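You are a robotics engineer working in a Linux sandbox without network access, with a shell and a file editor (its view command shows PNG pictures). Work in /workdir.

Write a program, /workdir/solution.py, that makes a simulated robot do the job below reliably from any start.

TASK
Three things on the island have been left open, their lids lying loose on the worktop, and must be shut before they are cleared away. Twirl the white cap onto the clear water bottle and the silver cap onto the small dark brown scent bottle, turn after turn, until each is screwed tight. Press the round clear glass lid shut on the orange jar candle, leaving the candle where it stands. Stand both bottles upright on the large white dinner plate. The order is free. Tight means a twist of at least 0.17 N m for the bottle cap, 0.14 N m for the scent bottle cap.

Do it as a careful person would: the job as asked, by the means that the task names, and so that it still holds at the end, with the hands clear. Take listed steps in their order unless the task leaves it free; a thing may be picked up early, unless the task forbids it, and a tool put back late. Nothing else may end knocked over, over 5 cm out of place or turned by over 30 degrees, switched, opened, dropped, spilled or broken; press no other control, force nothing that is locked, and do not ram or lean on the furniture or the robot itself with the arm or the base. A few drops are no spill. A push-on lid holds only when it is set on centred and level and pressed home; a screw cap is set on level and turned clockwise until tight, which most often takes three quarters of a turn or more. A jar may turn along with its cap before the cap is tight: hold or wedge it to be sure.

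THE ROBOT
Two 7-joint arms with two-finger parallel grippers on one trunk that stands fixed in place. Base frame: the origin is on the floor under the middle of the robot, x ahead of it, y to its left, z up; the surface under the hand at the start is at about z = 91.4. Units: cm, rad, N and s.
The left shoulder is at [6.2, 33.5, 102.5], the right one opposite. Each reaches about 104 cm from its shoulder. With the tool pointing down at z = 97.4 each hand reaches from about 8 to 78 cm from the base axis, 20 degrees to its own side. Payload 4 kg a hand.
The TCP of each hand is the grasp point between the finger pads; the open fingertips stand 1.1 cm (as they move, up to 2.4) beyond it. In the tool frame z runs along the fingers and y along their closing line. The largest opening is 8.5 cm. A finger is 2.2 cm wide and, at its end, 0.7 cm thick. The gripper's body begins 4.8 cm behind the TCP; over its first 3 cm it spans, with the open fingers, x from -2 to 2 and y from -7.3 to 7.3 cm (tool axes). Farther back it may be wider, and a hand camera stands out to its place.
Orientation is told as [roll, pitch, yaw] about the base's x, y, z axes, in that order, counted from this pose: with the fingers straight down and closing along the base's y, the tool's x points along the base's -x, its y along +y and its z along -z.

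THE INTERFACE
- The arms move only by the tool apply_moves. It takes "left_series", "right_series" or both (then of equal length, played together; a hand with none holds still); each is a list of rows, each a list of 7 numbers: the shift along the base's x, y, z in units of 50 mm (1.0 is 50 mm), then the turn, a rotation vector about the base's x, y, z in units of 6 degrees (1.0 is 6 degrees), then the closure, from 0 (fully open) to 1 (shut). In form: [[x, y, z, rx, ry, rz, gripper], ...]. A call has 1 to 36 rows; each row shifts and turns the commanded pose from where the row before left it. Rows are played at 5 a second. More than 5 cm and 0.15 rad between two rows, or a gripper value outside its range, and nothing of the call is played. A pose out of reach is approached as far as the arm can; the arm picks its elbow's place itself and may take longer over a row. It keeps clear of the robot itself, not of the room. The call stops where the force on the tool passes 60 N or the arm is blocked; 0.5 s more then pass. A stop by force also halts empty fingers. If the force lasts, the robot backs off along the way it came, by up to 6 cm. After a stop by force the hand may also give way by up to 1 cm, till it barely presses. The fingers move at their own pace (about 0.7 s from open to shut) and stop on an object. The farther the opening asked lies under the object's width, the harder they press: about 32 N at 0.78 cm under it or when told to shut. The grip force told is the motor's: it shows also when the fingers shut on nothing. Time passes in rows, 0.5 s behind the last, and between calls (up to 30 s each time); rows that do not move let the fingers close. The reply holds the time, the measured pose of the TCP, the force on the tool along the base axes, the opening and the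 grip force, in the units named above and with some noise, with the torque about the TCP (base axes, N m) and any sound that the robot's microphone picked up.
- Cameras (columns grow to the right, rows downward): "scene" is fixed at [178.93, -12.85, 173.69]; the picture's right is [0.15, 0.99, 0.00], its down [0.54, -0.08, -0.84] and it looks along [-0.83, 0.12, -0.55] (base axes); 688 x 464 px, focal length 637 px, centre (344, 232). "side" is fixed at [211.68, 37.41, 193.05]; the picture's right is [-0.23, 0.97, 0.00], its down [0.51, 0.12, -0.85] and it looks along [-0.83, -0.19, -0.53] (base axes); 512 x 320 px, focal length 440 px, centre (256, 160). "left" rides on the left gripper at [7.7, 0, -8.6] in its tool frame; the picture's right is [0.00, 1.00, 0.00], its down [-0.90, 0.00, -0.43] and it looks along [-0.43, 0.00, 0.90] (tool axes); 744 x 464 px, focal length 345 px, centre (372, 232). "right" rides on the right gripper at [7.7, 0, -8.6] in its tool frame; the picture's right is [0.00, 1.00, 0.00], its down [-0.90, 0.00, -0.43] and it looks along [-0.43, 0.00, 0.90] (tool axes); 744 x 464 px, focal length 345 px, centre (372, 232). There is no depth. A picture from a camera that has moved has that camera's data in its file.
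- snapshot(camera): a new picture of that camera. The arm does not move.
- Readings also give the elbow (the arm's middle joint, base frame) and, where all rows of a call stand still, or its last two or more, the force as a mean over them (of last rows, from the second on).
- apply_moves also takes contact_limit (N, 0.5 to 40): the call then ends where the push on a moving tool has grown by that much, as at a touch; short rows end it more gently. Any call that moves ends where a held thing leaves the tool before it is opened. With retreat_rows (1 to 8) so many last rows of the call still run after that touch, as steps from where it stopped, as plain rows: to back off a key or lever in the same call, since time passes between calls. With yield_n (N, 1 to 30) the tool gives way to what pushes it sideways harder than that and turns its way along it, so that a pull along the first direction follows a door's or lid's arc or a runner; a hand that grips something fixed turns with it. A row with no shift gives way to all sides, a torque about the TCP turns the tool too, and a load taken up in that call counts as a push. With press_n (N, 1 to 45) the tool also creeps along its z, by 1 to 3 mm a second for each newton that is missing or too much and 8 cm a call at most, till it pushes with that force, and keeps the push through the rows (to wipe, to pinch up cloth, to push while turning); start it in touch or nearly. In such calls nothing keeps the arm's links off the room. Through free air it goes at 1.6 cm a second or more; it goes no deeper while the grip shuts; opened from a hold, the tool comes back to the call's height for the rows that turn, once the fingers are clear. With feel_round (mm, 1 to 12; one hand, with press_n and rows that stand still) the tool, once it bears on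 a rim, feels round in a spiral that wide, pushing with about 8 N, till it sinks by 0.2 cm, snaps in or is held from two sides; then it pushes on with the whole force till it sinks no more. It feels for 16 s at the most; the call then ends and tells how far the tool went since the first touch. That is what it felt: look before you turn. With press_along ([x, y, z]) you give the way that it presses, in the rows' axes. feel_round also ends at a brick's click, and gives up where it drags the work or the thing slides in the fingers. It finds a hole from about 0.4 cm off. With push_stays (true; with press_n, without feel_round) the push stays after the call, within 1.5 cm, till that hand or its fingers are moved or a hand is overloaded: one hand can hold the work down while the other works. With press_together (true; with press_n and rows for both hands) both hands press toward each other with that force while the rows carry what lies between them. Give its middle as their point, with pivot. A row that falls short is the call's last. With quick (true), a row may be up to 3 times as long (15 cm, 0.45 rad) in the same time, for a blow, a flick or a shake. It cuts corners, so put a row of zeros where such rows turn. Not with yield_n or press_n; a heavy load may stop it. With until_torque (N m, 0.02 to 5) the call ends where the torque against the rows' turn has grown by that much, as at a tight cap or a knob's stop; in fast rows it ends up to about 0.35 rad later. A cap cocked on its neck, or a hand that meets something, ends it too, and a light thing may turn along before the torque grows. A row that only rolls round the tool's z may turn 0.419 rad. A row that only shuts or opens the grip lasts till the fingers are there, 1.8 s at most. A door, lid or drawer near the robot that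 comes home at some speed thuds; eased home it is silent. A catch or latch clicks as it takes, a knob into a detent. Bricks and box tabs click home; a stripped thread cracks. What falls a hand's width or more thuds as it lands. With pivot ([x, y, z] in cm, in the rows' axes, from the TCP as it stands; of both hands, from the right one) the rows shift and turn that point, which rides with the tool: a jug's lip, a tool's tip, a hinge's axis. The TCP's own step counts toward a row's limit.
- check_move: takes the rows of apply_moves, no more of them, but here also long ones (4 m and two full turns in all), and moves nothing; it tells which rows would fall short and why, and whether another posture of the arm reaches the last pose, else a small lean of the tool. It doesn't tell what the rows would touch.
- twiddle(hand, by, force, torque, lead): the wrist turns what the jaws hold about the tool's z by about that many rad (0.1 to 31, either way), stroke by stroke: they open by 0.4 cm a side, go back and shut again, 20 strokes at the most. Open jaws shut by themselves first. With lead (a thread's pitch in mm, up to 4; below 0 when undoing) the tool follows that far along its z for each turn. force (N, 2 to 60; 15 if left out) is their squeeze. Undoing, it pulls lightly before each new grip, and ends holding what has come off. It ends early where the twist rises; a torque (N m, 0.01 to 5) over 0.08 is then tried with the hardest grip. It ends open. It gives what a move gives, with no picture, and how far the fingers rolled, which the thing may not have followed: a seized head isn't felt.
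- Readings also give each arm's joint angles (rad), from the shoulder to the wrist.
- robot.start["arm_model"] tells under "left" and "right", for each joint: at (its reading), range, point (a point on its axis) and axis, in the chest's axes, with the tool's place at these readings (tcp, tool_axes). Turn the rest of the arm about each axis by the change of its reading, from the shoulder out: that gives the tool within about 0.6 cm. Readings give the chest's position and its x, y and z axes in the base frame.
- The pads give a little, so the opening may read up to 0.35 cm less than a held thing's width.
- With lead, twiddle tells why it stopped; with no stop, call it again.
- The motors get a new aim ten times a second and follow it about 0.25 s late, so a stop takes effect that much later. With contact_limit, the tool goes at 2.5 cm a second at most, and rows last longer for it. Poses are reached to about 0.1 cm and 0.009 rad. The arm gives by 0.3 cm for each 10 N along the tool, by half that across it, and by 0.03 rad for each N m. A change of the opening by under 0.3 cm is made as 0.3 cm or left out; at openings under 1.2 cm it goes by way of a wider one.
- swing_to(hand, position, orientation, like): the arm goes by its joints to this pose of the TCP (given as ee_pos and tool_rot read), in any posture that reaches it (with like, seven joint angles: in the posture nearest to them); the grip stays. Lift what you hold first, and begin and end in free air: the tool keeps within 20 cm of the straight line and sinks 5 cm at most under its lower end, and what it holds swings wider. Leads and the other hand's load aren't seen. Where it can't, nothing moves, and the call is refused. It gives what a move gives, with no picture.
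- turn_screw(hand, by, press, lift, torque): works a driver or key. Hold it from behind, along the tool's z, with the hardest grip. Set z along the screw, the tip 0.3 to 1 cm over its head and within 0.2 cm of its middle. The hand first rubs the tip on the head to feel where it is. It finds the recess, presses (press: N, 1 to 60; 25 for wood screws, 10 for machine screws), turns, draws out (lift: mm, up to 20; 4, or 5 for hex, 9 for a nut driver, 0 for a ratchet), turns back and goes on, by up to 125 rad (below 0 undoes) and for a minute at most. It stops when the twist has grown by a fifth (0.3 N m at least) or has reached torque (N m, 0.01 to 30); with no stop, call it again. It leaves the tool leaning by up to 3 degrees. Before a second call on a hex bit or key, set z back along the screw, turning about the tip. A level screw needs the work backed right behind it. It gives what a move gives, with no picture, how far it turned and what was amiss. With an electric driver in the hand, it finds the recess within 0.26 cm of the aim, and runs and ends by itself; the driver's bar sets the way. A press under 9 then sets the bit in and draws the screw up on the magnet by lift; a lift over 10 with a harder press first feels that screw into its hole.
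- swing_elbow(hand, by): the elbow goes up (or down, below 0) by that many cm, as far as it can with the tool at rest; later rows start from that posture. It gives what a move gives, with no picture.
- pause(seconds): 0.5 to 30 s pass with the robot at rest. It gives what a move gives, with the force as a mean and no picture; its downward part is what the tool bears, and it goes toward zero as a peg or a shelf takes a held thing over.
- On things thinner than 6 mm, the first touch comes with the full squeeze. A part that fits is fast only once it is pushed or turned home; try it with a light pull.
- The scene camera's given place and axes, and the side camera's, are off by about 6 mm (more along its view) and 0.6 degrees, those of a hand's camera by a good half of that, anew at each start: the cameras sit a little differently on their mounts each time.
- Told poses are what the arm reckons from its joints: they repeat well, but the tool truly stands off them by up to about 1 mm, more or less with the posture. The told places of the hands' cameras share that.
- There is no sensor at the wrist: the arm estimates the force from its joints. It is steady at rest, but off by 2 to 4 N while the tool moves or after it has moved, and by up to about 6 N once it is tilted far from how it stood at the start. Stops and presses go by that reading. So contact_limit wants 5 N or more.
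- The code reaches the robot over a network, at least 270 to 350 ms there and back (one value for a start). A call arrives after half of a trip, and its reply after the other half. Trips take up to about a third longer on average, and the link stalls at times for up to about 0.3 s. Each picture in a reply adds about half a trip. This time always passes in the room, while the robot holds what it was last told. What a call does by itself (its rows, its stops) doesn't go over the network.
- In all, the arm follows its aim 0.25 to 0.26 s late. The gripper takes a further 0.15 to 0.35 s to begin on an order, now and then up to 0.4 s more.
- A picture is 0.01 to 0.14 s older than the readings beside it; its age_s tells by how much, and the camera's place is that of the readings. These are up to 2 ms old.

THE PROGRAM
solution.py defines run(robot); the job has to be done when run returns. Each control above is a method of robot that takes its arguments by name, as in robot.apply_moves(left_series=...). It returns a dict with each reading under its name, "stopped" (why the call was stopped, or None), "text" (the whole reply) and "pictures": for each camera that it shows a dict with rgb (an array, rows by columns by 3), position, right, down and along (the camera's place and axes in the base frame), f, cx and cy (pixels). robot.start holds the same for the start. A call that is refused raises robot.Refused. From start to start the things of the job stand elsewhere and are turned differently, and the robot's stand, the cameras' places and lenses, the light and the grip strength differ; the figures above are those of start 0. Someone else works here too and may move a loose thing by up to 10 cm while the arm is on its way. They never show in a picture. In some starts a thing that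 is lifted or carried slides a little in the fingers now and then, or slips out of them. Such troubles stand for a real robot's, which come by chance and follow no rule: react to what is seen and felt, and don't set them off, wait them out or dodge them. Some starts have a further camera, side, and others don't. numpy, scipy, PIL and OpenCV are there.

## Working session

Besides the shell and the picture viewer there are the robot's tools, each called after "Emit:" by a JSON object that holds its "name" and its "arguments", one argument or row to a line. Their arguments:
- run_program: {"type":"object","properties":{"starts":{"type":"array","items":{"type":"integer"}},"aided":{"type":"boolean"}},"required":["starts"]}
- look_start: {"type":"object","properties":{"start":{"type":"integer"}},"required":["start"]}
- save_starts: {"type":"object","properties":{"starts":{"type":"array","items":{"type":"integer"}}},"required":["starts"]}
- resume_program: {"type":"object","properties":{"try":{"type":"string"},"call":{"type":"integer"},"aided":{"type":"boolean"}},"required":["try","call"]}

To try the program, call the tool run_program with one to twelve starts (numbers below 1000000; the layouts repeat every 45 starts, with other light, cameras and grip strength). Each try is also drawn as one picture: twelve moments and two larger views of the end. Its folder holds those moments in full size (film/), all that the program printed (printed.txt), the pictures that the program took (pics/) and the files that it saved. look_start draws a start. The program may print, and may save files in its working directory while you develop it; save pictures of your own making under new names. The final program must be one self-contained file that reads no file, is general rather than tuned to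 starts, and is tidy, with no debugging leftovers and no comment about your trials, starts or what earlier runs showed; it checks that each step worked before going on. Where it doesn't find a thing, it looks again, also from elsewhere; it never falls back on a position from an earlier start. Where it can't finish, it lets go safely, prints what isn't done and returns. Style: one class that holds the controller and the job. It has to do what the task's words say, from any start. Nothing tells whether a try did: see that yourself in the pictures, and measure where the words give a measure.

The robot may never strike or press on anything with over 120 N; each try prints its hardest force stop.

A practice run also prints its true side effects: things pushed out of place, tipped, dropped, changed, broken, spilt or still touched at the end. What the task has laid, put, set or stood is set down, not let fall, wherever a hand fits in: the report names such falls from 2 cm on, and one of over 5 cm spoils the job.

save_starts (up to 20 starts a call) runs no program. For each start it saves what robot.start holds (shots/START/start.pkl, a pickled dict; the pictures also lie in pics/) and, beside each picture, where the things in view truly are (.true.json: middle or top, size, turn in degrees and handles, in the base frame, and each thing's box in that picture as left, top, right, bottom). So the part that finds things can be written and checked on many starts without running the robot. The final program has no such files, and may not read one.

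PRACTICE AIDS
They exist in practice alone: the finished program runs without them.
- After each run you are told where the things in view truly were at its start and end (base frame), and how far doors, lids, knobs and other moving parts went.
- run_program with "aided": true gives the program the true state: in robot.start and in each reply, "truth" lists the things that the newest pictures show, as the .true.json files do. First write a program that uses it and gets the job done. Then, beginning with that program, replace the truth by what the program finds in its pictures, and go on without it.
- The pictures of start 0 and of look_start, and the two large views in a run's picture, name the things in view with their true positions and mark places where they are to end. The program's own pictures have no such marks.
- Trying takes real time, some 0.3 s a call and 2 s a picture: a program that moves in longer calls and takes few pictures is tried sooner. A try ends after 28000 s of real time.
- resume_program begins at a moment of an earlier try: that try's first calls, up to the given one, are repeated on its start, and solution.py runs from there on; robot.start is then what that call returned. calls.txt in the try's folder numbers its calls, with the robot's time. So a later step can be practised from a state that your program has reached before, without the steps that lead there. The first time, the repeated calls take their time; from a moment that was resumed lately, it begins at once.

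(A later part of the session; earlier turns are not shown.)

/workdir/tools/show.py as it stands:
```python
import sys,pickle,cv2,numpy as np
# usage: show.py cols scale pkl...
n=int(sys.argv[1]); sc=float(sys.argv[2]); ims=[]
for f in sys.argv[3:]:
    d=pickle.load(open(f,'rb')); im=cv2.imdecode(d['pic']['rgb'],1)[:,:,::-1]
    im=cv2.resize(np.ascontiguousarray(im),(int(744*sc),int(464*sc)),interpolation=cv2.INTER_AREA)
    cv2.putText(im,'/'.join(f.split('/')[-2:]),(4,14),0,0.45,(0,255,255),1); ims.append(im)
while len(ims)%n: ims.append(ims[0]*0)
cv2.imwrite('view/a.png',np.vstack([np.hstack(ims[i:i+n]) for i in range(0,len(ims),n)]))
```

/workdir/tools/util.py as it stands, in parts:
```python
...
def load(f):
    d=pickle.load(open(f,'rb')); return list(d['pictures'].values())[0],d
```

```bash
cd /workdir; for s in 8 11 12 13 15 16 17 19 21 23 24 25; do echo == $s; grep -n "Setback\|left the tool\|SLID\|TILTED\|REFUSED\|creep\|feel_round\|blocked\|thud\|press_n': 5" runs/015_start$s/printed.txt | cut -c1-210; grep -o "fingers rolled: [-0-9.]*" runs/015_start$s/printed.txt | tr '\n' ' '; echo; done
```

```text
== 8
43:   creep -0.00 offset [0.01, -0.0, 2.71] true [-0.01, -0.03, 2.74]
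63:   SLID scent bottle 0.81
64:   SLID scent bottle 0.71
97:   creep -0.04 offset [-0.0, 0.0, 2.56] true [0.11, 0.03, 2.66]
127:  #146 t=391 set_lid_on/carry r  p=[69.67, -30.15, 99.73] w=0.00 gf=31 F=[-0.7, -1.7, 1.6] q=[0.0, 0.8, -0.0, 2.3, 0.0, -1.5, -1.5] stopped in row 10 (right hand): the held thing left the tool; the commande
128:Setback: the right hand did not arrive: stopped in row 10 (right hand): the held thing left the tool; the commanded pose is now the measured one.
fingers rolled: 4.712 fingers rolled: 4.538 
== 11
41:   creep -0.08 offset [0.03, -0.0, 2.65] true [-0.24, 0.03, 2.75]
84:   creep -0.04 offset [-0.03, 0.0, 2.63] true [-0.16, -0.03, 2.6]
fingers rolled: 4.712 fingers rolled: 4.381 
== 12
41:   creep -0.20 offset [-0.05, 0.0, 2.39] true [-0.29, -0.05, 2.5]
46:  #48 t=131 cap_bottle/set_cap_on r {'press_n': 8, 'feel_round': 4} p=[38.01, 6.96, 111.57] w=3.17 gf=35 F=[-1.2, -0.2, 0.1] q=[0.6, 0.6, -0.6, 1.0, 0.3, 1.7, -0.2] the right tool went since the first touch:
72:   creep 0.12 offset [-0.02, -0.0, 2.86] true [0.03, -0.01, 2.76]
76:  #85 t=245 cap_bottle/set_cap_on l {'press_n': 8, 'feel_round': 4} p=[44.49, -4.72, 105.51] w=2.69 gf=34 F=[0.3, 0.4, 1.0] q=[0.7, 0.6, -0.2, 1.1, 0.1, 1.5, -0.1] the left tool went since the first touch: [
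fingers rolled: 4.363 fingers rolled: 4.712 
== 13
41:   creep 0.04 offset [-0.04, 0.0, 2.72] true [0.03, 0.08, 2.75]
45:  #47 t=135 cap_bottle/set_cap_on r {'press_n': 8, 'feel_round': 4} p=[55.13, -19.75, 111.76] w=3.13 gf=25 F=[1.0, -0.4, 1.7] q=[0.1, 0.5, -0.3, 1.0, 0.1, 1.7, -0.1] the right tool went since the first touch
83:   creep 0.08 offset [0.01, 0.0, 2.69] true [0.05, -0.0, 2.57]
fingers rolled: 4.817 fingers rolled: 4.538 
== 15
29:   creep -0.00 offset [-0.09, 0.0, 2.62] true [-0.28, -0.0, 2.66]
33:  #31 t=82 cap_bottle/set_cap_on r {'press_n': 8, 'feel_round': 4} p=[50.11, -26.3, 111.68] w=3.07 gf=26 F=[-1.3, 2.0, 0.6] q=[-0.2, 0.4, -0.5, 1.2, 0.2, 1.6, -0.1] the right tool went since the first touch:
70:   creep 0.28 offset [0.04, 0.0, 2.98] true [0.11, 0.01, 2.69]
74:  #83 t=240 cap_bottle/set_cap_on r {'press_n': 8, 'feel_round': 4} p=[55.25, -3.55, 105.42] w=2.66 gf=27 F=[-0.6, -0.2, 1.2] q=[0.7, 0.7, 0.5, 0.9, -0.3, 1.6, 0.2] the right tool went since the first touch:
fingers rolled: 4.381 fingers rolled: 4.712 
== 16
29:   creep -0.12 offset [-0.05, -0.0, 2.49] true [0.01, 0.06, 2.67]
58:   creep -0.16 offset [0.01, -0.0, 2.44] true [0.06, 0.02, 2.59]
fingers rolled: 4.538 fingers rolled: 4.608 
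== 17
29:   creep -0.08 offset [-0.02, -0.0, 2.58] true [-0.23, -0.01, 2.62]
51:   SLID scent bottle 2.96
52:   SLID scent bottle 2.96
74:   creep -0.04 offset [-0.07, -0.0, 2.56] true [-0.19, -0.01, 2.59]
80:  #87 t=242 cap_bottle/set_cap_on l {'press_n': 8, 'feel_round': 4} p=[34.15, -4.2, 105.34] w=2.69 gf=29 F=[-1.4, -0.3, 1.0] q=[0.9, 0.4, -0.1, 1.4, 0.0, 1.4, -0.0] the left tool went since the first touch: 
106:  #119 t=336 set_lid_on/carry r  p=[69.25, -29.24, 106.88] w=0.00 gf=28 F=[-2.1, 1.0, -0.1] q=[-0.2, 0.7, -0.4, 2.3, -0.1, -1.3, -1.3] stopped in row 5 (right hand): the held thing left the tool; the comman
107:Setback: the right hand did not arrive: stopped in row 5 (right hand): the held thing left the tool; the commanded pose is now the measured one.
fingers rolled: 4.643 fingers rolled: 4.625 
== 19
42:   creep 0.00 offset [-0.08, 0.0, 2.62] true [-0.05, -0.02, 2.56]
85:   creep -0.12 offset [0.06, 0.0, 2.52] true [0.13, -0.04, 2.59]
fingers rolled: 4.381 fingers rolled: 4.538 
== 21
40:   creep -0.16 offset [-0.02, 0.0, 2.4] true [-0.08, -0.02, 2.42]
83:   creep -0.04 offset [0.03, 0.0, 2.65] true [0.19, -0.01, 2.71]
95:  #110 t=306 deliver/carry r  p=[89.21, 24.7, 99.66] w=7.14 gf=34 F=[0.6, 3.9, -2.7] q=[0.6, 1.3, -0.0, 0.5, -0.1, 0.0, 0.1] stops so far: 1; stopped in row 2 (right hand): the arm was blocked; the commanded
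96:Setback: the right hand did not arrive: stopped in row 2 (right hand): the arm was blocked; the commanded pose is now the measured one.
fingers rolled: 4.363 fingers rolled: 4.538 
== 23
28:   creep -0.16 offset [-0.01, -0.0, 2.54] true [-0.01, -0.03, 2.67]
43:Setback: the water bottle is not where it was.
84:Setback: the silver cap is not where it was.
133:   creep -0.12 offset [0.0, -0.0, 2.47] true [0.03, 0.04, 2.61]
137:  #144 t=395 cap_bottle/set_cap_on l {'press_n': 8, 'feel_round': 4} p=[52.37, -1.93, 105.32] w=2.68 gf=26 F=[0.6, 0.6, 1.3] q=[0.6, 0.7, -0.2, 0.8, 0.1, 1.6, -0.1] the left tool went since the first touch:
fingers rolled: 4.363 fingers rolled: 4.538 
== 24
30:   creep -0.04 offset [-0.0, 0.0, 2.55] true [-0.22, -0.03, 2.61]
75:   creep -0.04 offset [-0.01, -0.0, 2.54] true [0.03, -0.04, 2.58]
79:  #88 t=244 cap_bottle/set_cap_on l {'press_n': 8, 'feel_round': 4} p=[58.58, 9.96, 105.31] w=2.67 gf=20 F=[-0.6, 1.2, -0.9] q=[0.4, 0.7, -0.1, 0.9, 0.0, 1.6, -0.0] the left tool went since the first touch: 
fingers rolled: 4.538 fingers rolled: 4.538 
== 25
29:   creep -0.08 offset [-0.03, 0.0, 2.5] true [-0.1, -0.03, 2.55]
34:  #32 t=98 cap_bottle/set_cap_on r {'press_n': 8, 'feel_round': 4} p=[52.41, -28.18, 111.62] w=3.14 gf=35 F=[1.1, -0.3, 0.8] q=[-0.1, 0.4, -0.3, 1.1, 0.1, 1.6, -0.1] the right tool went since the first touch
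73:   creep 0.04 offset [0.05, 0.0, 2.78] true [0.1, -0.05, 2.71]
77:  #86 t=242 cap_bottle/set_cap_on r {'press_n': 8, 'feel_round': 4} p=[44.61, 1.89, 105.47] w=2.62 gf=32 F=[0.9, 0.9, 1.2] q=[0.9, 0.5, 0.3, 1.2, -0.2, 1.5, 0.1] the right tool went since the first touch: [-
fingers rolled: 4.363 fingers rolled: 4.451 
```

```bash
cd /workdir; sed -n 88,104p runs/015_start21/printed.txt | cut -c1-300; echo; sed -n 33,60p runs/015_start23/printed.txt | cut -c1-220; echo ...; sed -n 76,106p runs/015_start23/printed.txt | cut -c1-220
```

```text
  #101 t=258 set_cap_on/lower l {'contact_limit': 6.0} p=[53.72, 2.97, 105.46] w=2.70 gf=30 F=[0.8, 1.0, 0.1] q=[0.6, 0.6, -0.0, 0.9, 0.0, 1.6, 0.0] stopped in row 12 (left hand): touch (9s)
  #102 t=288 cap_bottle/twirl l {'by': 12.0, 'torque': 0.29000000000000004, 'lead': 3.0} p=[53.92, 2.78, 105.2] w=4.07 gf=0 F=[1.6, -0.1, 0.5] q=[0.5, 0.7, -0.2, 0.9, 0.1, 1.6, 0.6] fingers rolled: 4.538; strokes: 4; stopped: the twist at the wrist rose to the torque asked for (81s)
  #103 t=289 shut_a_bottle/cap_bottle l  p=[53.93, 2.79, 109.26] w=4.07 gf=0 F=[0.1, -1.0, 0.4] q=[0.5, 0.7, -0.2, 0.8, 0.1, 1.7, 0.6]  (5s)
  #104 t=291 fly/rise l  p=[53.94, 2.76, 124.36] w=4.07 gf=0 F=[-1.2, -0.3, 1.9] q=[0.5, 0.4, -0.2, 0.7, 0.1, 1.6, 0.6]  (4s)
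  #105 t=295 fly/swing l  p=[29.13, 60.63, 128.39] w=4.07 gf=0 F=[0.8, -0.2, 0.0] q=[-0.6, -0.0, 0.2, 1.1, 0.0, 1.8, 0.0]  (11s)
  #106 t=300 deliver/carry r  p=[76.43, 16.75, 103.6] w=7.14 gf=34 F=[0.0, 3.7, -1.2] q=[0.7, 0.9, 0.1, 1.4, -0.2, -0.5, 0.1]  (11s)
  #109 t=304 deliver/carry r  p=[89.24, 24.71, 102.45] w=7.14 gf=34 F=[-0.1, 3.7, -2.8] q=[0.6, 1.3, -0.0, 0.5, -0.1, 0.0, 0.1]  (8s)
  #110 t=306 deliver/carry r  p=[89.21, 24.7, 99.66] w=7.14 gf=34 F=[0.6, 3.9, -2.7] q=[0.6, 1.3, -0.0, 0.5, -0.1, 0.0, 0.1] stops so far: 1; stopped in row 2 (right hand): the arm was blocked; the commanded pose is now the measured one (4s)
Setback: the right hand did not arrive: stopped in row 2 (right hand): the arm was blocked; the commanded pose is now the measured one.
  #111 t=309 clear_hands/put_down r  p=[73.93, 19.05, 104.61] w=7.14 gf=35 F=[1.3, 4.3, -2.4] q=[0.6, 0.8, -0.1, 1.4, -0.1, -0.5, 0.1] stops so far: 1 (8s)
  #112 t=315 touch_down/lower r {'contact_limit': 6.0} p=[74.01, 19.07, 96.92] w=7.14 gf=34 F=[1.4, 4.2, 0.6] q=[0.6, 1.0, -0.1, 1.4, -0.0, -0.6, 0.1] stops so far: 1; stopped in row 25 (right hand): touch (12s)
  #113 t=316 let_go/set_jaws r  p=[73.92, 19.05, 96.93] w=8.47 gf=0 F=[0.9, 3.7, 1.5] q=[0.6, 1.0, -0.1, 1.4, -0.0, -0.6, 0.1] stops so far: 1 (4s)
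  #114 t=318 put_down/let_go r  p=[67.6, 14.13, 98.37] w=8.47 gf=0 F=[2.2, 2.5, 0.1] q=[0.5, 0.8, -0.2, 1.8, -0.0, -0.8, 0.1] stops so far: 1 (5s)
  #115 t=320 clear_hands/rise r  p=[67.59, 14.15, 124.45] w=8.47 gf=0 F=[1.1, 3.7, -0.6] q=[0.6, 0.4, -0.1, 1.4, -0.1, -0.1, 0.2] stops so far: 1 (6s)
  #116 t=327 fly/swing r  p=[29.15, -60.59, 128.39] w=8.47 gf=0 F=[0.3, 0.5, -2.2] q=[-0.7, -0.0, 0.2, 1.1, -0.0, 1.8, 0.0] stops so far: 1 (23s)
  #117 t=331 fly/swing l  p=[42.0, 17.99, 133.94] w=4.07 gf=0 F=[0.4, -0.5, 1.1] q=[0.3, -0.0, -0.1, 1.0, 0.1, 1.7, -0.2] stops so far: 1 (12s)
  #118 t=332 survey/set_jaws l  p=[41.98, 18.05, 133.95] w=8.47 gf=0 F=[0.5, -0.5, 1.0] q=[0.3, -0.0, -0.1, 1.0, 0.1, 1.7, -0.2] stops so far: 1 (4s)

  #31 t=116 cap_bottle/twirl r {'by': 12.0, 'torque': 0.32, 'lead': 3.0} p=[48.63, -25.68, 111.45] w=4.76 gf=0 F=[0.7, -0.1, -0.5] q=[0.0, 0.3, -0.2, 1.3, 0.0, 1.6, -0.7] fingers rolled: 4.363; strokes: 4; stopped: the t
  #32 t=117 shut_a_bottle/cap_bottle r  p=[48.6, -25.72, 115.45] w=4.76 gf=0 F=[0.3, -0.2, -2.0] q=[0.0, 0.3, -0.2, 1.2, 0.0, 1.7, -0.7]  (5s)
  #33 t=119 fly/rise r  p=[48.63, -25.69, 124.28] w=4.76 gf=0 F=[-0.6, 0.0, -1.7] q=[0.1, 0.2, -0.2, 1.0, 0.0, 1.8, -0.7]  (5s)
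  #34 t=123 park/fly r  p=[29.17, -60.53, 128.57] w=4.76 gf=0 F=[-0.1, 0.2, -1.2] q=[-0.5, -0.0, 0.4, 1.1, 0.0, 1.8, -0.0]  (8s)
  #35 t=131 deliver/carry l  p=[91.86, -4.22, 104.91] w=5.44 gf=24 F=[-0.4, 0.9, 0.8] q=[0.5, 1.0, 0.1, 1.1, -0.0, -0.3, -0.1]  (18s)
  #38 t=135 deliver/carry l  p=[95.79, 14.82, 104.93] w=5.44 gf=25 F=[-0.3, -0.1, 1.7] q=[0.2, 0.9, 0.1, 1.2, 0.1, -0.3, -0.1]  (7s)
  #41 t=141 touch_down/lower l {'contact_limit': 6.0} p=[95.84, 14.78, 98.82] w=5.44 gf=25 F=[-0.5, 0.6, 4.5] q=[0.3, 1.0, 0.1, 1.2, 0.0, -0.5, -0.1] stopped in row 21 (left hand): touch (13s)
  #42 t=142 let_go/set_jaws l  p=[95.84, 14.78, 98.8] w=8.52 gf=0 F=[-1.3, 0.7, 4.2] q=[0.3, 1.0, 0.1, 1.2, 0.0, -0.5, -0.1]  (3s)
  #43 t=145 deliver/let_go l  p=[87.99, 16.38, 100.32] w=8.52 gf=0 F=[0.1, 0.7, 2.7] q=[0.3, 0.9, 0.1, 1.5, 0.0, -0.6, -0.1]  (4s)
   saw water bottle [96.1, 15.0, 92.0] s=0.49 err=[0.09, 0.25, 0.0]
Setback: the water bottle is not where it was.
  #45 t=147 _run_code/clear_hands l  p=[85.11, 16.93, 100.75] w=8.52 gf=0 F=[-0.6, 0.8, 1.4] q=[0.3, 0.8, 0.1, 1.7, 0.0, -0.7, -0.1]  (4s)
  #46 t=149 clear_hands/rise l  p=[85.07, 17.02, 124.41] w=8.52 gf=0 F=[-1.9, 0.5, 2.9] q=[0.2, 0.5, 0.0, 1.4, 0.1, -0.1, -0.1]  (4s)
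  #47 t=152 survey/fly l  p=[42.03, 17.97, 134.09] w=8.52 gf=0 F=[-0.8, 0.0, 1.1] q=[0.3, -0.0, -0.1, 1.0, 0.1, 1.7, -0.2]  (6s)
  #49 t=156 survey/fly l  p=[67.93, 11.99, 131.15] w=8.52 gf=0 F=[0.3, 0.1, 0.9] q=[0.3, 0.3, -0.1, 0.9, 0.1, 1.1, -0.2]  (5s)
  #51 t=161 fly/swing l  p=[29.17, 60.57, 128.42] w=8.52 gf=0 F=[0.4, 0.6, 3.0] q=[-0.7, -0.0, 0.1, 1.1, 0.0, 1.8, 0.0]  (9s)
  #52 t=166 fly/swing r  p=[41.99, -18.03, 134.0] w=4.76 gf=0 F=[1.2, 1.3, -0.7] q=[0.4, -0.0, -0.1, 1.1, 0.1, 1.7, -0.2]  (9s)
  #53 t=167 survey/set_jaws r  p=[41.98, -18.04, 134.0] w=8.52 gf=0 F=[1.1, 1.3, -0.6] q=[0.4, -0.0, -0.1, 1.1, 0.1, 1.7, -0.2]  (3s)
  #55 t=170 survey/fly r  p=[68.09, -12.05, 131.09] w=8.52 gf=0 F=[-0.1, 0.6, 1.7] q=[0.4, 0.3, 0.0, 0.9, 0.1, 1.2, -0.1]  (5s)
   mounts {'left': [0.29, 0.28, -0.01, -0.17, 0.21, -0.07], 'right': [0.31, 0.42, 0.09, 0.05, 0.02, 0.46], 'scene': [-0.25, 0.09, -0.0, 0.13, 0.57, -0.14]}
   found dinner plate [91.9, 14.7, 91.4] s=0.99 err=[-0.0, 0.1, 0.0]
   found jar candle [98.4, -20.1, 91.4] s=0.94 err=[0.25, 0.0, 0.0]
   found scent bottle [53.2, 3.2, 91.4] s=1.09 err=[-0.0, 0.1, 0.0] yaw err -0
   found water bottle [96.0, 14.8, 92.0] s=1.14 err=[0.05, 0.1, 0.0]
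   found glass lid [70.0, -29.8, 91.4] s=0.99 err=[0.05, 0.15, 0.0]
   found silver cap [22.2, -27.8, 91.4] s=0.64 err=[-33.95, -37.8, 0.0]
   missing [] 13s
  #57 t=193 fly/swing r  p=[29.13, -60.64, 128.4] w=8.52 gf=0 F=[1.2, 0.0, -0.2] q=[-0.7, -0.0, 0.1, 1.1, 0.0, 1.8, 0.0]  (31s)
...
   saw scent bottle [52.4, 2.1, 91.3] s=1.11 err=[0.07, 0.09, -0.09] yaw err -1
  #80 t=236 cap_bottle/take l  p=[52.54, 2.12, 97.04] w=7.48 gf=0 F=[-0.7, 3.6, 0.1] q=[-0.2, 0.8, -0.3, 2.2, 1.2, -1.1, -0.1]  (3s)
  #81 t=237 take/settle l  p=[52.3, 2.09, 96.78] w=7.48 gf=0 F=[0.3, 3.9, 0.0] q=[-0.2, 0.8, -0.3, 2.2, 1.2, -1.1, -0.1]  (1s)
  #82 t=239 shut_on/set_jaws l  p=[52.29, 2.08, 96.8] w=4.40 gf=26 F=[-0.6, 4.2, -0.1] q=[-0.2, 0.8, -0.3, 2.2, 1.2, -1.1, -0.1]  (2s)
  #83 t=242 fly/swing r  p=[22.16, -27.85, 124.41] w=8.52 gf=0 F=[0.6, -0.3, -1.7] q=[0.3, -0.3, -0.0, 1.4, -0.0, 2.0, 0.0]  (6s)
  #84 t=244 take/set_jaws r  p=[22.17, -27.85, 124.4] w=4.52 gf=0 F=[0.5, -0.3, -1.7] q=[0.3, -0.3, 0.0, 1.4, -0.0, 2.0, 0.0]  (3s)
  #87 t=248 cap_bottle/take r  p=[22.18, -27.78, 97.5] w=4.52 gf=0 F=[-0.1, -0.4, -1.3] q=[0.3, -0.3, -0.0, 2.3, -0.0, 1.1, 0.0]  (4s)
   saw silver cap [22.2, -27.9, 91.4] s=0.27 err=[-33.95, -37.9, 0.0]
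Setback: the silver cap is not where it was.
  #89 t=250 _run_code/clear_hands r  p=[22.13, -27.77, 100.56] w=4.52 gf=0 F=[-0.2, -1.4, -1.8] q=[0.3, -0.3, -0.0, 2.2, -0.0, 1.2, 0.0]  (3s)
  #90 t=252 clear_hands/rise r  p=[22.16, -27.8, 124.33] w=4.52 gf=0 F=[-0.8, -0.5, -1.7] q=[0.3, -0.3, -0.0, 1.4, -0.0, 2.0, 0.0]  (4s)
  #91 t=257 fly/swing r  p=[29.08, -60.57, 128.41] w=4.52 gf=0 F=[0.8, 0.7, -0.2] q=[-0.8, -0.0, 0.1, 1.1, -0.0, 1.8, 0.0]  (8s)
  #92 t=259 let_go/set_jaws l  p=[52.3, 2.11, 96.7] w=7.48 gf=0 F=[2.1, 3.0, 1.2] q=[-0.2, 0.8, -0.3, 2.2, 1.2, -1.1, -0.1]  (2s)
  #93 t=261 put_down/let_go l  p=[49.34, 9.54, 98.26] w=7.48 gf=0 F=[1.2, 0.4, -1.1] q=[-0.4, 0.7, -0.3, 2.3, 1.4, -1.2, -0.2]  (3s)
  #94 t=263 clear_hands/rise l  p=[49.37, 9.5, 124.41] w=7.48 gf=0 F=[0.4, 3.1, -0.6] q=[-0.4, 0.1, -0.3, 1.9, 1.7, -1.2, -1.2]  (2s)
  #95 t=272 fly/swing l  p=[42.05, 18.02, 134.01] w=7.48 gf=0 F=[1.0, 0.6, 1.8] q=[0.6, -0.0, 0.1, 1.1, 0.1, 1.7, -0.2]  (11s)
  #96 t=274 survey/set_jaws l  p=[42.06, 18.02, 134.0] w=8.52 gf=0 F=[1.0, 0.6, 1.8] q=[0.6, -0.0, 0.1, 1.1, 0.1, 1.7, -0.2]  (2s)
  #98 t=277 survey/fly l  p=[67.88, 12.03, 131.07] w=8.52 gf=0 F=[0.0, 0.9, 1.4] q=[0.4, 0.3, 0.0, 0.9, 0.1, 1.2, -0.1]  (4s)
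  #100 t=283 fly/swing l  p=[29.2, 60.61, 128.35] w=8.52 gf=0 F=[0.1, -0.9, 1.5] q=[-0.7, -0.0, 0.2, 1.1, 0.0, 1.8, 0.0]  (7s)
  #101 t=287 fly/swing r  p=[42.05, -17.94, 134.02] w=4.52 gf=0 F=[-0.9, -1.4, 0.2] q=[0.3, -0.0, -0.2, 1.0, 0.1, 1.7, -0.2]  (5s)
  #102 t=289 survey/set_jaws r  p=[42.05, -17.97, 134.02] w=8.52 gf=0 F=[-1.0, -1.5, 0.2] q=[0.3, -0.0, -0.2, 1.0, 0.1, 1.7, -0.2]  (3s)
  #104 t=292 survey/fly r  p=[67.97, -12.07, 131.12] w=8.52 gf=0 F=[-1.1, 1.7, 2.5] q=[0.3, 0.3, -0.1, 0.9, 0.2, 1.2, -0.2]  (3s)
   mounts {'left': [0.29, 0.28, -0.01, -0.17, 0.21, -0.07], 'right': [0.31, 0.42, 0.09, 0.05, 0.02, 0.46], 'scene': [-0.25, 0.09, -0.0, 0.13, 0.57, -0.14]}
   found dinner plate [91.8, 14.7, 91.4] s=0.96 err=[-0.05, 0.1, 0.0]
   found jar candle [98.4, -20.2, 91.4] s=0.96 err=[0.25, -0.05, 0.0]
   found scent bottle [52.5, 2.0, 91.4] s=0.95 err=[0.2, 0.05, 0.0] yaw err -1
   found water bottle [96.0, 14.8, 92.0] s=1.13 err=[0.0, 0.05, 0.0]
   found glass lid [70.0, -29.8, 91.4] s=0.99 err=[0.05, 0.15, 0.0]
   found silver cap [56.0, 10.1, 91.4] s=0.75 err=[-0.15, 0.1, 0.0]
   missing [] 13s
  #106 t=311 fly/swing r  p=[29.19, -60.61, 128.45] w=8.52 gf=0 F=[0.2, -0.3, -1.2] q=[-0.7, -0.0, 0.2, 1.1, 0.0, 1.8, 0.0]  (23s)
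```

```bash
cd /workdir; for s in 12 13 15 17 23 24 25; do echo == $s; grep -B6 -A3 "feel_round" runs/015_start$s/printed.txt | grep -v "carry\|shut_a_b\|take" | sed 's/ q=\[[^]]*\]//; s/gf=[0-9]* //' | cut -c1-260; done | head -90
```

```text
== 12
   creep -0.20 offset [-0.05, 0.0, 2.39] true [-0.29, -0.05, 2.5]
   saw water bottle [37.8, 6.7, 91.2] s=1.02 err=[0.2, -0.13, -0.16]
  #46 t=121 set_cap_on/settle r  p=[37.9, 6.68, 112.56] w=3.17 F=[-0.3, -0.4, 1.4]  (3s)
  #47 t=123 set_cap_on/lower r {'contact_limit': 6.0} p=[37.88, 6.78, 112.21] w=3.17 F=[-0.1, -0.1, 2.0] stopped in row 5 (right hand): touch (4s)
  #48 t=131 cap_bottle/set_cap_on r {'press_n': 8, 'feel_round': 4} p=[38.01, 6.96, 111.57] w=3.17 F=[-1.2, -0.2, 0.1] the right tool went since the first touch: [0.19, 0.17, -0.63]; stopped in row 3 (right hand): it sank and bears again, or is held from two s
  #49 t=162 cap_bottle/twirl r {'by': 12.0, 'torque': 0.32, 'lead': 3.0} p=[37.85, 6.97, 111.36] w=4.77 F=[0.2, -0.6, 0.7] fingers rolled: 4.363; strokes: 4; stopped: the twist at the wrist rose to the torque asked for (109s)
  #51 t=165 fly/rise r  p=[37.9, 6.92, 124.42] w=4.77 F=[0.5, -0.5, 0.5]  (7s)
--
  #80 t=231 shut_on/set_jaws l  p=[40.2, 19.83, 94.14] w=2.69 F=[-0.8, -0.8, 0.9]  (3s)
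   creep 0.12 offset [-0.02, -0.0, 2.86] true [0.03, -0.01, 2.76]
   saw scent bottle [44.6, -4.9, 91.4] s=1.12 err=[0.01, -0.15, 0.0] yaw err -1
  #84 t=241 set_cap_on/lower l {'contact_limit': 6.0} p=[44.5, -4.86, 106.56] w=2.69 F=[-1.5, 0.2, 2.1] stopped in row 7 (left hand): touch (6s)
  #85 t=245 cap_bottle/set_cap_on l {'press_n': 8, 'feel_round': 4} p=[44.49, -4.72, 105.51] w=2.69 F=[0.3, 0.4, 1.0] the left tool went since the first touch: [-0.02, 0.15, -1.04]; stopped in row 3 (left hand): it sank and bears again, or is held from two sid
  #86 t=275 cap_bottle/twirl l {'by': 12.0, 'torque': 0.29000000000000004, 'lead': 3.0} p=[44.5, -4.72, 105.23] w=4.08 F=[-1.1, -1.1, 0.3] fingers rolled: 4.712; strokes: 4; stopped: the twist at the wrist rose to the torque asked for (71s)
  #88 t=278 fly/rise l  p=[44.55, -4.7, 124.44] w=4.08 F=[0.3, -1.8, -0.3]  (4s)
== 13
  #42 t=111 shut_on/set_jaws r  p=[60.09, -39.94, 94.08] w=3.13 F=[1.9, 1.1, 1.1]  (2s)
   creep 0.04 offset [-0.04, 0.0, 2.72] true [0.03, 0.08, 2.75]
   saw water bottle [55.6, -19.8, 91.3] s=1.09 err=[0.16, 0.07, -0.12]
  #46 t=120 set_cap_on/lower r {'contact_limit': 6.0} p=[55.57, -19.79, 112.38] w=3.13 F=[0.1, 0.1, 1.2] stopped in row 7 (right hand): touch (6s)
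  #47 t=135 cap_bottle/set_cap_on r {'press_n': 8, 'feel_round': 4} p=[55.13, -19.75, 111.76] w=3.13 F=[1.0, -0.4, 1.7] the right tool went since the first touch: [-0.43, 0.01, -0.62]; stopped in row 3 (right hand): it sank and bears again, or is held from two
  #48 t=165 cap_bottle/twirl r {'by': 12.0, 'torque': 0.32, 'lead': 3.0} p=[55.1, -19.7, 111.56] w=4.76 F=[0.6, 0.6, 1.6] fingers rolled: 4.817; strokes: 4; stopped: the twist at the wrist rose to the torque asked for (117s)
  #50 t=168 fly/rise r  p=[55.07, -19.74, 124.44] w=4.76 F=[1.3, -0.4, -0.3]  (4s)
== 15
  #26 t=70 shut_on/set_jaws r  p=[47.23, -35.65, 94.02] w=3.07 F=[-1.1, 0.3, 0.6]  (4s)
   creep -0.00 offset [-0.09, 0.0, 2.62] true [-0.28, -0.0, 2.66]
   saw water bottle [50.1, -26.3, 91.4] s=1.08 err=[0.27, -0.03, 0.0]
  #30 t=80 set_cap_on/lower r {'contact_limit': 6.0} p=[50.19, -26.28, 112.28] w=3.07 F=[-0.7, 1.5, 2.0] stopped in row 6 (right hand): touch (7s)
  #31 t=82 cap_bottle/set_cap_on r {'press_n': 8, 'feel_round': 4} p=[50.11, -26.3, 111.68] w=3.07 F=[-1.3, 2.0, 0.6] the right tool went since the first touch: [-0.07, -0.06, -0.59]; stopped in row 3 (right hand): it sank and bears again, or is held from two 
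  #32 t=112 cap_bottle/twirl r {'by': 12.0, 'torque': 0.32, 'lead': 3.0} p=[49.92, -26.29, 111.54] w=4.77 F=[-1.9, 0.0, 1.2] fingers rolled: 4.381; strokes: 4; stopped: the twist at the wrist rose to the torque asked for (71s)
  #34 t=115 fly/rise r  p=[49.89, -26.26, 124.36] w=4.74 F=[-0.1, -0.3, -0.3]  (3s)
--
  #78 t=223 shut_on/set_jaws r  p=[47.21, 4.52, 94.1] w=2.66 F=[-0.8, -0.2, 1.2]  (2s)
   creep 0.28 offset [0.04, 0.0, 2.98] true [0.11, 0.01, 2.69]
   saw scent bottle [55.6, -3.4, 91.3] s=1.14 err=[0.17, 0.07, -0.07] yaw err -3
  #82 t=234 set_cap_on/lower r {'contact_limit': 6.0} p=[55.52, -3.42, 106.48] w=2.66 F=[-0.7, -0.4, 1.6] stopped in row 8 (right hand): touch (5s)
  #83 t=240 cap_bottle/set_cap_on r {'press_n': 8, 'feel_round': 4} p=[55.25, -3.55, 105.42] w=2.66 F=[-0.6, -0.2, 1.2] the right tool went since the first touch: [-0.28, -0.1, -1.05]; stopped in row 3 (right hand): it sank and bears again, or is held from two
  #84 t=269 cap_bottle/twirl r {'by': 12.0, 'torque': 0.29000000000000004, 'lead': 3.0} p=[55.33, -3.47, 105.13] w=4.07 F=[-0.3, -0.5, 1.3] fingers rolled: 4.712; strokes: 4; stopped: the twist at the wrist rose to the torque asked for (79s)
  #86 t=272 fly/rise r  p=[55.37, -3.46, 124.35] w=4.07 F=[-0.2, -0.4, -1.2]  (3s)
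== 17
   creep -0.04 offset [-0.07, -0.0, 2.56] true [-0.19, -0.01, 2.59]
   saw scent bottle [34.0, -4.3, 91.3] s=0.83 err=[-0.08, -0.16, -0.12] yaw err 1
  #84 t=234 set_cap_on/settle l  p=[34.09, -4.37, 106.95] w=2.69 F=[-0.9, 0.0, 0.2]  (4s)
  #85 t=236 set_cap_on/settle l  p=[34.04, -4.28, 106.82] w=2.69 F=[-0.6, 0.0, 0.7]  (3s)
  #86 t=238 set_cap_on/lower l {'contact_limit': 6.0} p=[34.08, -4.32, 106.41] w=2.69 F=[-0.7, 0.0, 2.4] stopped in row 5 (left hand): touch (6s)
  #87 t=242 cap_bottle/set_cap_on l {'press_n': 8, 'feel_round': 4} p=[34.15, -4.2, 105.34] w=2.69 F=[-1.4, -0.3, 1.0] the left tool went since the first touch: [0.06, 0.15, -1.04]; stopped in row 3 (left hand): it sank and bears again, or is held from two sid
  #88 t=271 cap_bottle/twirl l {'by': 12.0, 'torque': 0.29000000000000004, 'lead': 3.0} p=[34.04, -4.08, 105.11] w=4.09 F=[-1.0, -0.3, 0.1] fingers rolled: 4.625; strokes: 4; stopped: the twist at the wrist rose to the torque asked for (72s)
  #90 t=275 fly/rise l  p=[34.08, -4.0, 124.45] w=4.09 F=[-0.5, -0.7, -0.1]  (5s)
== 23
  #139 t=383 shut_on/set_jaws l  p=[56.1, 10.13, 93.99] w=2.68 F=[-0.2, -0.3, 1.6]  (3s)
   creep -0.12 offset [0.0, -0.0, 2.47] true [0.03, 0.04, 2.61]
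   saw scent bottle [52.4, -1.8, 91.3] s=0.89 err=[-0.05, 0.21, -0.11] yaw err -4
  #143 t=392 set_cap_on/lower l {'contact_limit': 6.0} p=[52.33, -1.84, 106.38] w=2.68 F=[0.3, -0.2, 2.0] stopped in row 6 (left hand): touch (5s)
  #144 t=395 cap_bottle/set_cap_on l {'press_n': 8, 'feel_round': 4} p=[52.37, -1.93, 105.32] w=2.68 F=[0.6, 0.6, 1.3] the left tool went since the first touch: [0.02, -0.1, -1.04]; stopped in row 3 (left hand): it sank and bears again, or is held from two sid
  #145 t=424 cap_bottle/twirl l {'by': 12.0, 'torque': 0.29000000000000004, 'lead': 3.0} p=[52.37, -1.92, 104.99] w=4.08 F=[0.7, 0.6, 0.7] fingers rolled: 4.538; strokes: 4; stopped: the twist at the wrist rose to the torque asked for (67s)
  #147 t=427 fly/rise l  p=[52.4, -1.94, 124.51] w=4.08 F=[1.3, -0.6, 0.5]  (5s)
== 24
  #83 t=230 shut_on/set_jaws l  p=[41.95, 16.84, 93.98] w=2.67 F=[-0.5, 1.5, 0.2]  (2s)
   creep -0.04 offset [-0.01, -0.0, 2.54] true [0.03, -0.04, 2.58]
   saw scent bottle [58.4, 9.8, 91.3] s=1.10 err=[-0.17, -0.21, -0.08] yaw err 4
  #87 t=239 set_cap_on/lower l {'contact_limit': 6.0} p=[58.39, 9.75, 106.36] w=2.67 F=[-0.3, 2.5, -1.4] stopped in row 6 (left hand): touch (5s)
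  #88 t=244 cap_bottle/set_cap_on l {'press_n': 8, 'feel_round': 4} p=[58.58, 9.96, 105.31] w=2.67 F=[-0.6, 1.2, -0.9] the left tool went since the first touch: [0.16, 0.22, -1.03]; stopped in row 3 (left hand): it sank and bears again, or is held from two sid
  #89 t=274 cap_bottle/twirl l {'by': 12.0, 'torque': 0.29000000000000004, 'lead': 3.0} p=[58.55, 10.01, 105.03] w=4.07 F=[-0.6, 0.2, -1.7] fingers rolled: 4.538; strokes: 4; stopped: the twist at the wrist rose to the torque asked for (71s)
  #91 t=277 fly/rise l  p=[58.5, 10.02, 124.4] w=4.07 F=[-2.1, 1.0, -0.7]  (5s)
== 25
   creep -0.08 offset [-0.03, 0.0, 2.5] true [-0.1, -0.03, 2.55]
   saw water bottle [52.0, -28.3, 91.4] s=0.97 err=[-0.09, -0.04, 0.01]
  #30 t=88 set_cap_on/settle r  p=[52.04, -28.39, 112.66] w=3.14 F=[0.0, 2.1, 2.6]  (2s)
  #31 t=90 set_cap_on/lower r {'contact_limit': 6.0} p=[52.11, -28.3, 112.28] w=3.14 F=[1.6, 1.0, 1.1] stopped in row 6 (right hand): touch (6s)
  #32 t=98 cap_bottle/set_cap_on r {'press_n': 8, 'feel_round': 4} p=[52.41, -28.18, 111.62] w=3.14 F=[1.1, -0.3, 0.8] the right tool went since the first touch: [0.38, 0.17, -0.64]; stopped in row 3 (right hand): it sank and bears again, or is held from two s
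  #33 t=128 cap_bottle/twirl r {'by': 12.0, 'torque': 0.32, 'lead': 3.0} p=[52.41, -28.04, 111.4] w=4.74 F=[0.2, 0.1, 1.8] fingers rolled: 4.363; strokes: 4; stopped: the twist at the wrist rose to the torque asked for (82s)
  #35 t=131 fly/rise r  p=[52.36, -28.08, 124.41] w=4.74 F=[0.1, 0.5, 2.1]  (5s)
--
  #81 t=226 shut_on/set_jaws r  p=[32.73, 9.96, 94.14] w=2.62 F=[-0.1, 1.0, 1.7]  (3s)
   creep 0.04 offset [0.05, 0.0, 2.78] true [0.1, -0.05, 2.71]
   saw scent bottle [44.9, 1.9, 91.4] s=1.05 err=[0.23, -0.11, -0.05] yaw err 1
  #85 t=236 set_cap_on/lower r {'contact_limit': 6.0} p=[44.88, 1.84, 106.54] w=2.62 F=[-0.2, -0.3, 1.6] stopped in row 6 (right hand): touch (6s)
  #86 t=242 cap_bottle/set_cap_on r {'press_n': 8, 'feel_round': 4} p=[44.61, 1.89, 105.47] w=2.62 F=[0.9, 0.9, 1.2] the right tool went since the first touch: [-0.31, 0.07, -1.05]; stopped in row 3 (right hand): it sank and bears again, or is held from two si
  #87 t=271 cap_bottle/twirl r {'by': 12.0, 'torque': 0.29000000000000004, 'lead': 3.0} p=[44.68, 2.0, 105.23] w=4.06 F=[-1.6, 0.2, -0.4] fingers rolled: 4.451; strokes: 4; stopped: the twist at the wrist rose to the torque asked for (70s)
  #89 t=274 fly/rise r  p=[44.67, 1.95, 124.36] w=4.06 F=[-1.3, 0.4, 0.9]  (5s)
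```

```bash
cd /workdir; python - <<'EOF'
import pickle, numpy as np, glob
np.set_printoptions(precision=3, suppress=True)
st=pickle.load(open('runs/015_start21/start_state.pkl','rb'))
print(np.array(st['arm_model']['right']['range']))
print(st['chest position'], st['arm_model']['right']['point'])
for f in sorted(glob.glob('runs/015_start21/s_10[78]*.pkl')):
    d=pickle.load(open(f,'rb')); print(f, d['state']['right_ee_pos'], d['state']['right_joint angles'], d['state']['right_elbow'], d['state']['right_tool_rot'], d['place'])
EOF
sed -n 104,114p runs/015_start21/calls.txt; ls runs/015_start21/film; grep -h "q=\[[^,]*, 1\.[2-9]" runs/01[45]*/printed.txt | cut -c1-200 | head -30
```

```text
[[-3.054  3.054]
 [-2.199  2.199]
 [-3.054  3.054]
 [ 0.035  2.531]
 [-3.054  3.054]
 [-2.042  2.042]
 [-3.054  3.054]]
[0.02, -0.0, 102.48] [[6.0, -33.0, -12.84], [6.27, -33.47, 0.0], [7.29, -33.61, 21.02], [7.67, -32.65, 42.04], [24.87, -21.88, 46.83], [33.77, -16.68, 49.26], [33.76, -16.67, 32.52]]
runs/015_start21/s_107_right_watch.pkl [76.43, 16.75, 103.6] [0.691, 0.862, 0.059, 1.408, -0.236, -0.506, 0.133] [31.0, -12.99, 129.8] [-0.03, 1.373, -2.643] {'dinner plate': array([92.95, 25.3 , 91.4 ]), 'jar candle': array([ 89.55, -22.  ,  91.4 ]), 'scent bottle': array([76.391, 16.765, 98.091]), 'water bottle': array([97.06 , 24.095, 92.   ]), 'glass lid': array([ 74.85, -25.1 ,  91.4 ])}
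runs/015_start21/s_108_scene_watch.pkl [76.43, 16.75, 103.6] [0.691, 0.862, 0.059, 1.408, -0.236, -0.506, 0.133] [31.0, -12.99, 129.8] [-0.03, 1.373, -2.643] {'dinner plate': array([92.95, 25.3 , 91.4 ]), 'jar candle': array([ 89.55, -22.  ,  91.4 ]), 'scent bottle': array([76.391, 16.765, 98.091]), 'water bottle': array([97.06 , 24.095, 92.   ]), 'glass lid': array([ 74.85, -25.1 ,  91.4 ])}
104 291.0 s apply_moves
105 295.4 s swing_to
106 299.9 s apply_moves
107 300.3 s snapshot
108 300.9 s snapshot
109 303.8 s apply_moves
110 305.5 s apply_moves
111 308.8 s apply_moves
112 314.7 s apply_moves
113 316.2 s apply_moves
114 318.4 s apply_moves
00_0s.png
01_49s.png
02_71s.png
03_92s.png
04_140s.png
05_168s.png
06_211s.png
07_238s.png
08_301s.png
09_373s.png
10_420s.png
11_506s.png
  #58 t=191 touch_down/lower l {'contact_limit': 6.0} p=[103.26, 11.1, 98.94] w=5.64 gf=22 F=[1.7, 1.8, 0.7] q=[0.2, 1.3, -0.1, 0.7, -0.1, -0.2, 0.3] stopped in row 32 (left hand): touch (21s)
  #59 t=193 let_go/set_jaws l  p=[103.26, 11.1, 98.92] w=8.53 gf=0 F=[2.1, 1.6, -0.2] q=[0.2, 1.3, -0.1, 0.7, -0.1, -0.2, 0.3]  (4s)
  #58 t=163 touch_down/lower l {'contact_limit': 6.0} p=[101.68, 21.14, 99.05] w=5.63 gf=18 F=[1.2, 0.4, 0.4] q=[0.2, 1.2, 0.3, 0.9, 0.2, -0.3, -0.5] stopped in row 21 (left hand): touch (21s)
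  #59 t=165 let_go/set_jaws l  p=[101.68, 21.14, 99.05] w=8.49 gf=0 F=[1.2, 0.4, 0.1] q=[0.2, 1.2, 0.3, 0.9, 0.2, -0.3, -0.5]  (5s)
  #109 t=304 deliver/carry r  p=[89.24, 24.71, 102.45] w=7.14 gf=34 F=[-0.1, 3.7, -2.8] q=[0.6, 1.3, -0.0, 0.5, -0.1, 0.0, 0.1]  (8s)
  #110 t=306 deliver/carry r  p=[89.21, 24.7, 99.66] w=7.14 gf=34 F=[0.6, 3.9, -2.7] q=[0.6, 1.3, -0.0, 0.5, -0.1, 0.0, 0.1] stops so far: 1; stopped in row 2 (right hand): the arm was blocked; the co
  #96 t=288 deliver/carry r  p=[86.85, 22.27, 103.63] w=7.15 gf=22 F=[2.4, 0.4, -1.0] q=[0.7, 1.2, 0.0, 0.6, -1.5, -0.4, 1.4]  (6s)
  #99 t=294 touch_down/lower r {'contact_limit': 6.0} p=[86.89, 22.18, 97.49] w=7.15 gf=22 F=[3.5, 1.4, 2.5] q=[0.8, 1.3, 0.1, 0.7, -1.3, -0.4, 1.1] stopped in row 21 (right hand): touch (11s)
  #100 t=295 let_go/set_jaws r  p=[86.86, 22.16, 97.54] w=8.53 gf=0 F=[2.6, 1.2, 3.2] q=[0.8, 1.3, 0.1, 0.7, -1.3, -0.4, 1.1]  (4s)
```

```bash
cd /workdir; grep "found silver" runs/015_start23/printed.txt; grep -h "found" runs/01[45]*/printed.txt | awk '{for(i=1;i<=NF;i++) if($i ~ /^s=/) print $2"_"$3, substr($i,3)}' | sort -k1,1 -k2,2n | awk '{a[$1]=a[$1]" "$2} END{for(k in a) print k, substr(a[k],1,100)}'; python tools/show.py 2 1 runs/015_start23/s_048*.pkl runs/015_start23/s_050*.pkl runs/015_start23/s_054*.pkl runs/015_start23/s_056*.pkl
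```

```text
   found silver cap [56.0, 10.1, 91.4] s=0.68 err=[-0.1, 0.1, 0.0]
   found silver cap [22.2, -27.8, 91.4] s=0.64 err=[-33.95, -37.8, 0.0]
   found silver cap [56.0, 10.1, 91.4] s=0.75 err=[-0.15, 0.1, 0.0]
scent_bottle  0.84 0.93 0.95 1.06 1.07 1.08 1.09 1.09 1.10 1.10 1.11 1.11 1.11 1.12 1.12 1.12 1.12 1.13 1.13 1.14
jar_candle  0.73 0.79 0.84 0.86 0.87 0.89 0.90 0.90 0.94 0.96 0.98 0.98 0.98 0.98 1.00 1.01 1.02 1.02 1.03 1.03
water_bottle  0.92 0.93 0.93 1.05 1.07 1.07 1.09 1.10 1.10 1.11 1.12 1.13 1.13 1.14 1.14 1.14 1.14 1.16 1.16 1.16
glass_lid  0.99 0.99 1.00 1.00 1.02 1.02 1.03 1.07 1.08 1.09 1.11 1.11 1.13 1.13 1.13 1.14 1.14 1.15 1.16 1.16
white_cap  0.46 0.47 0.47 0.47 0.48 0.49 0.52 0.53 0.53 0.53 0.54 0.57 0.91 0.96 0.99 0.99 1.00 1.06 1.10 1.12
silver_cap  0.64 0.68 0.75 0.89 0.93 0.94 0.96 1.04 1.06 1.09 1.09 1.09 1.13 1.15 1.20 1.21 1.22 1.22 1.23 1.28
dinner_plate  0.88 0.90 0.91 0.91 0.92 0.93 0.93 0.94 0.94 0.94 0.95 0.96 0.96 0.97 0.97 0.98 0.98 0.99 0.99 1.00
```

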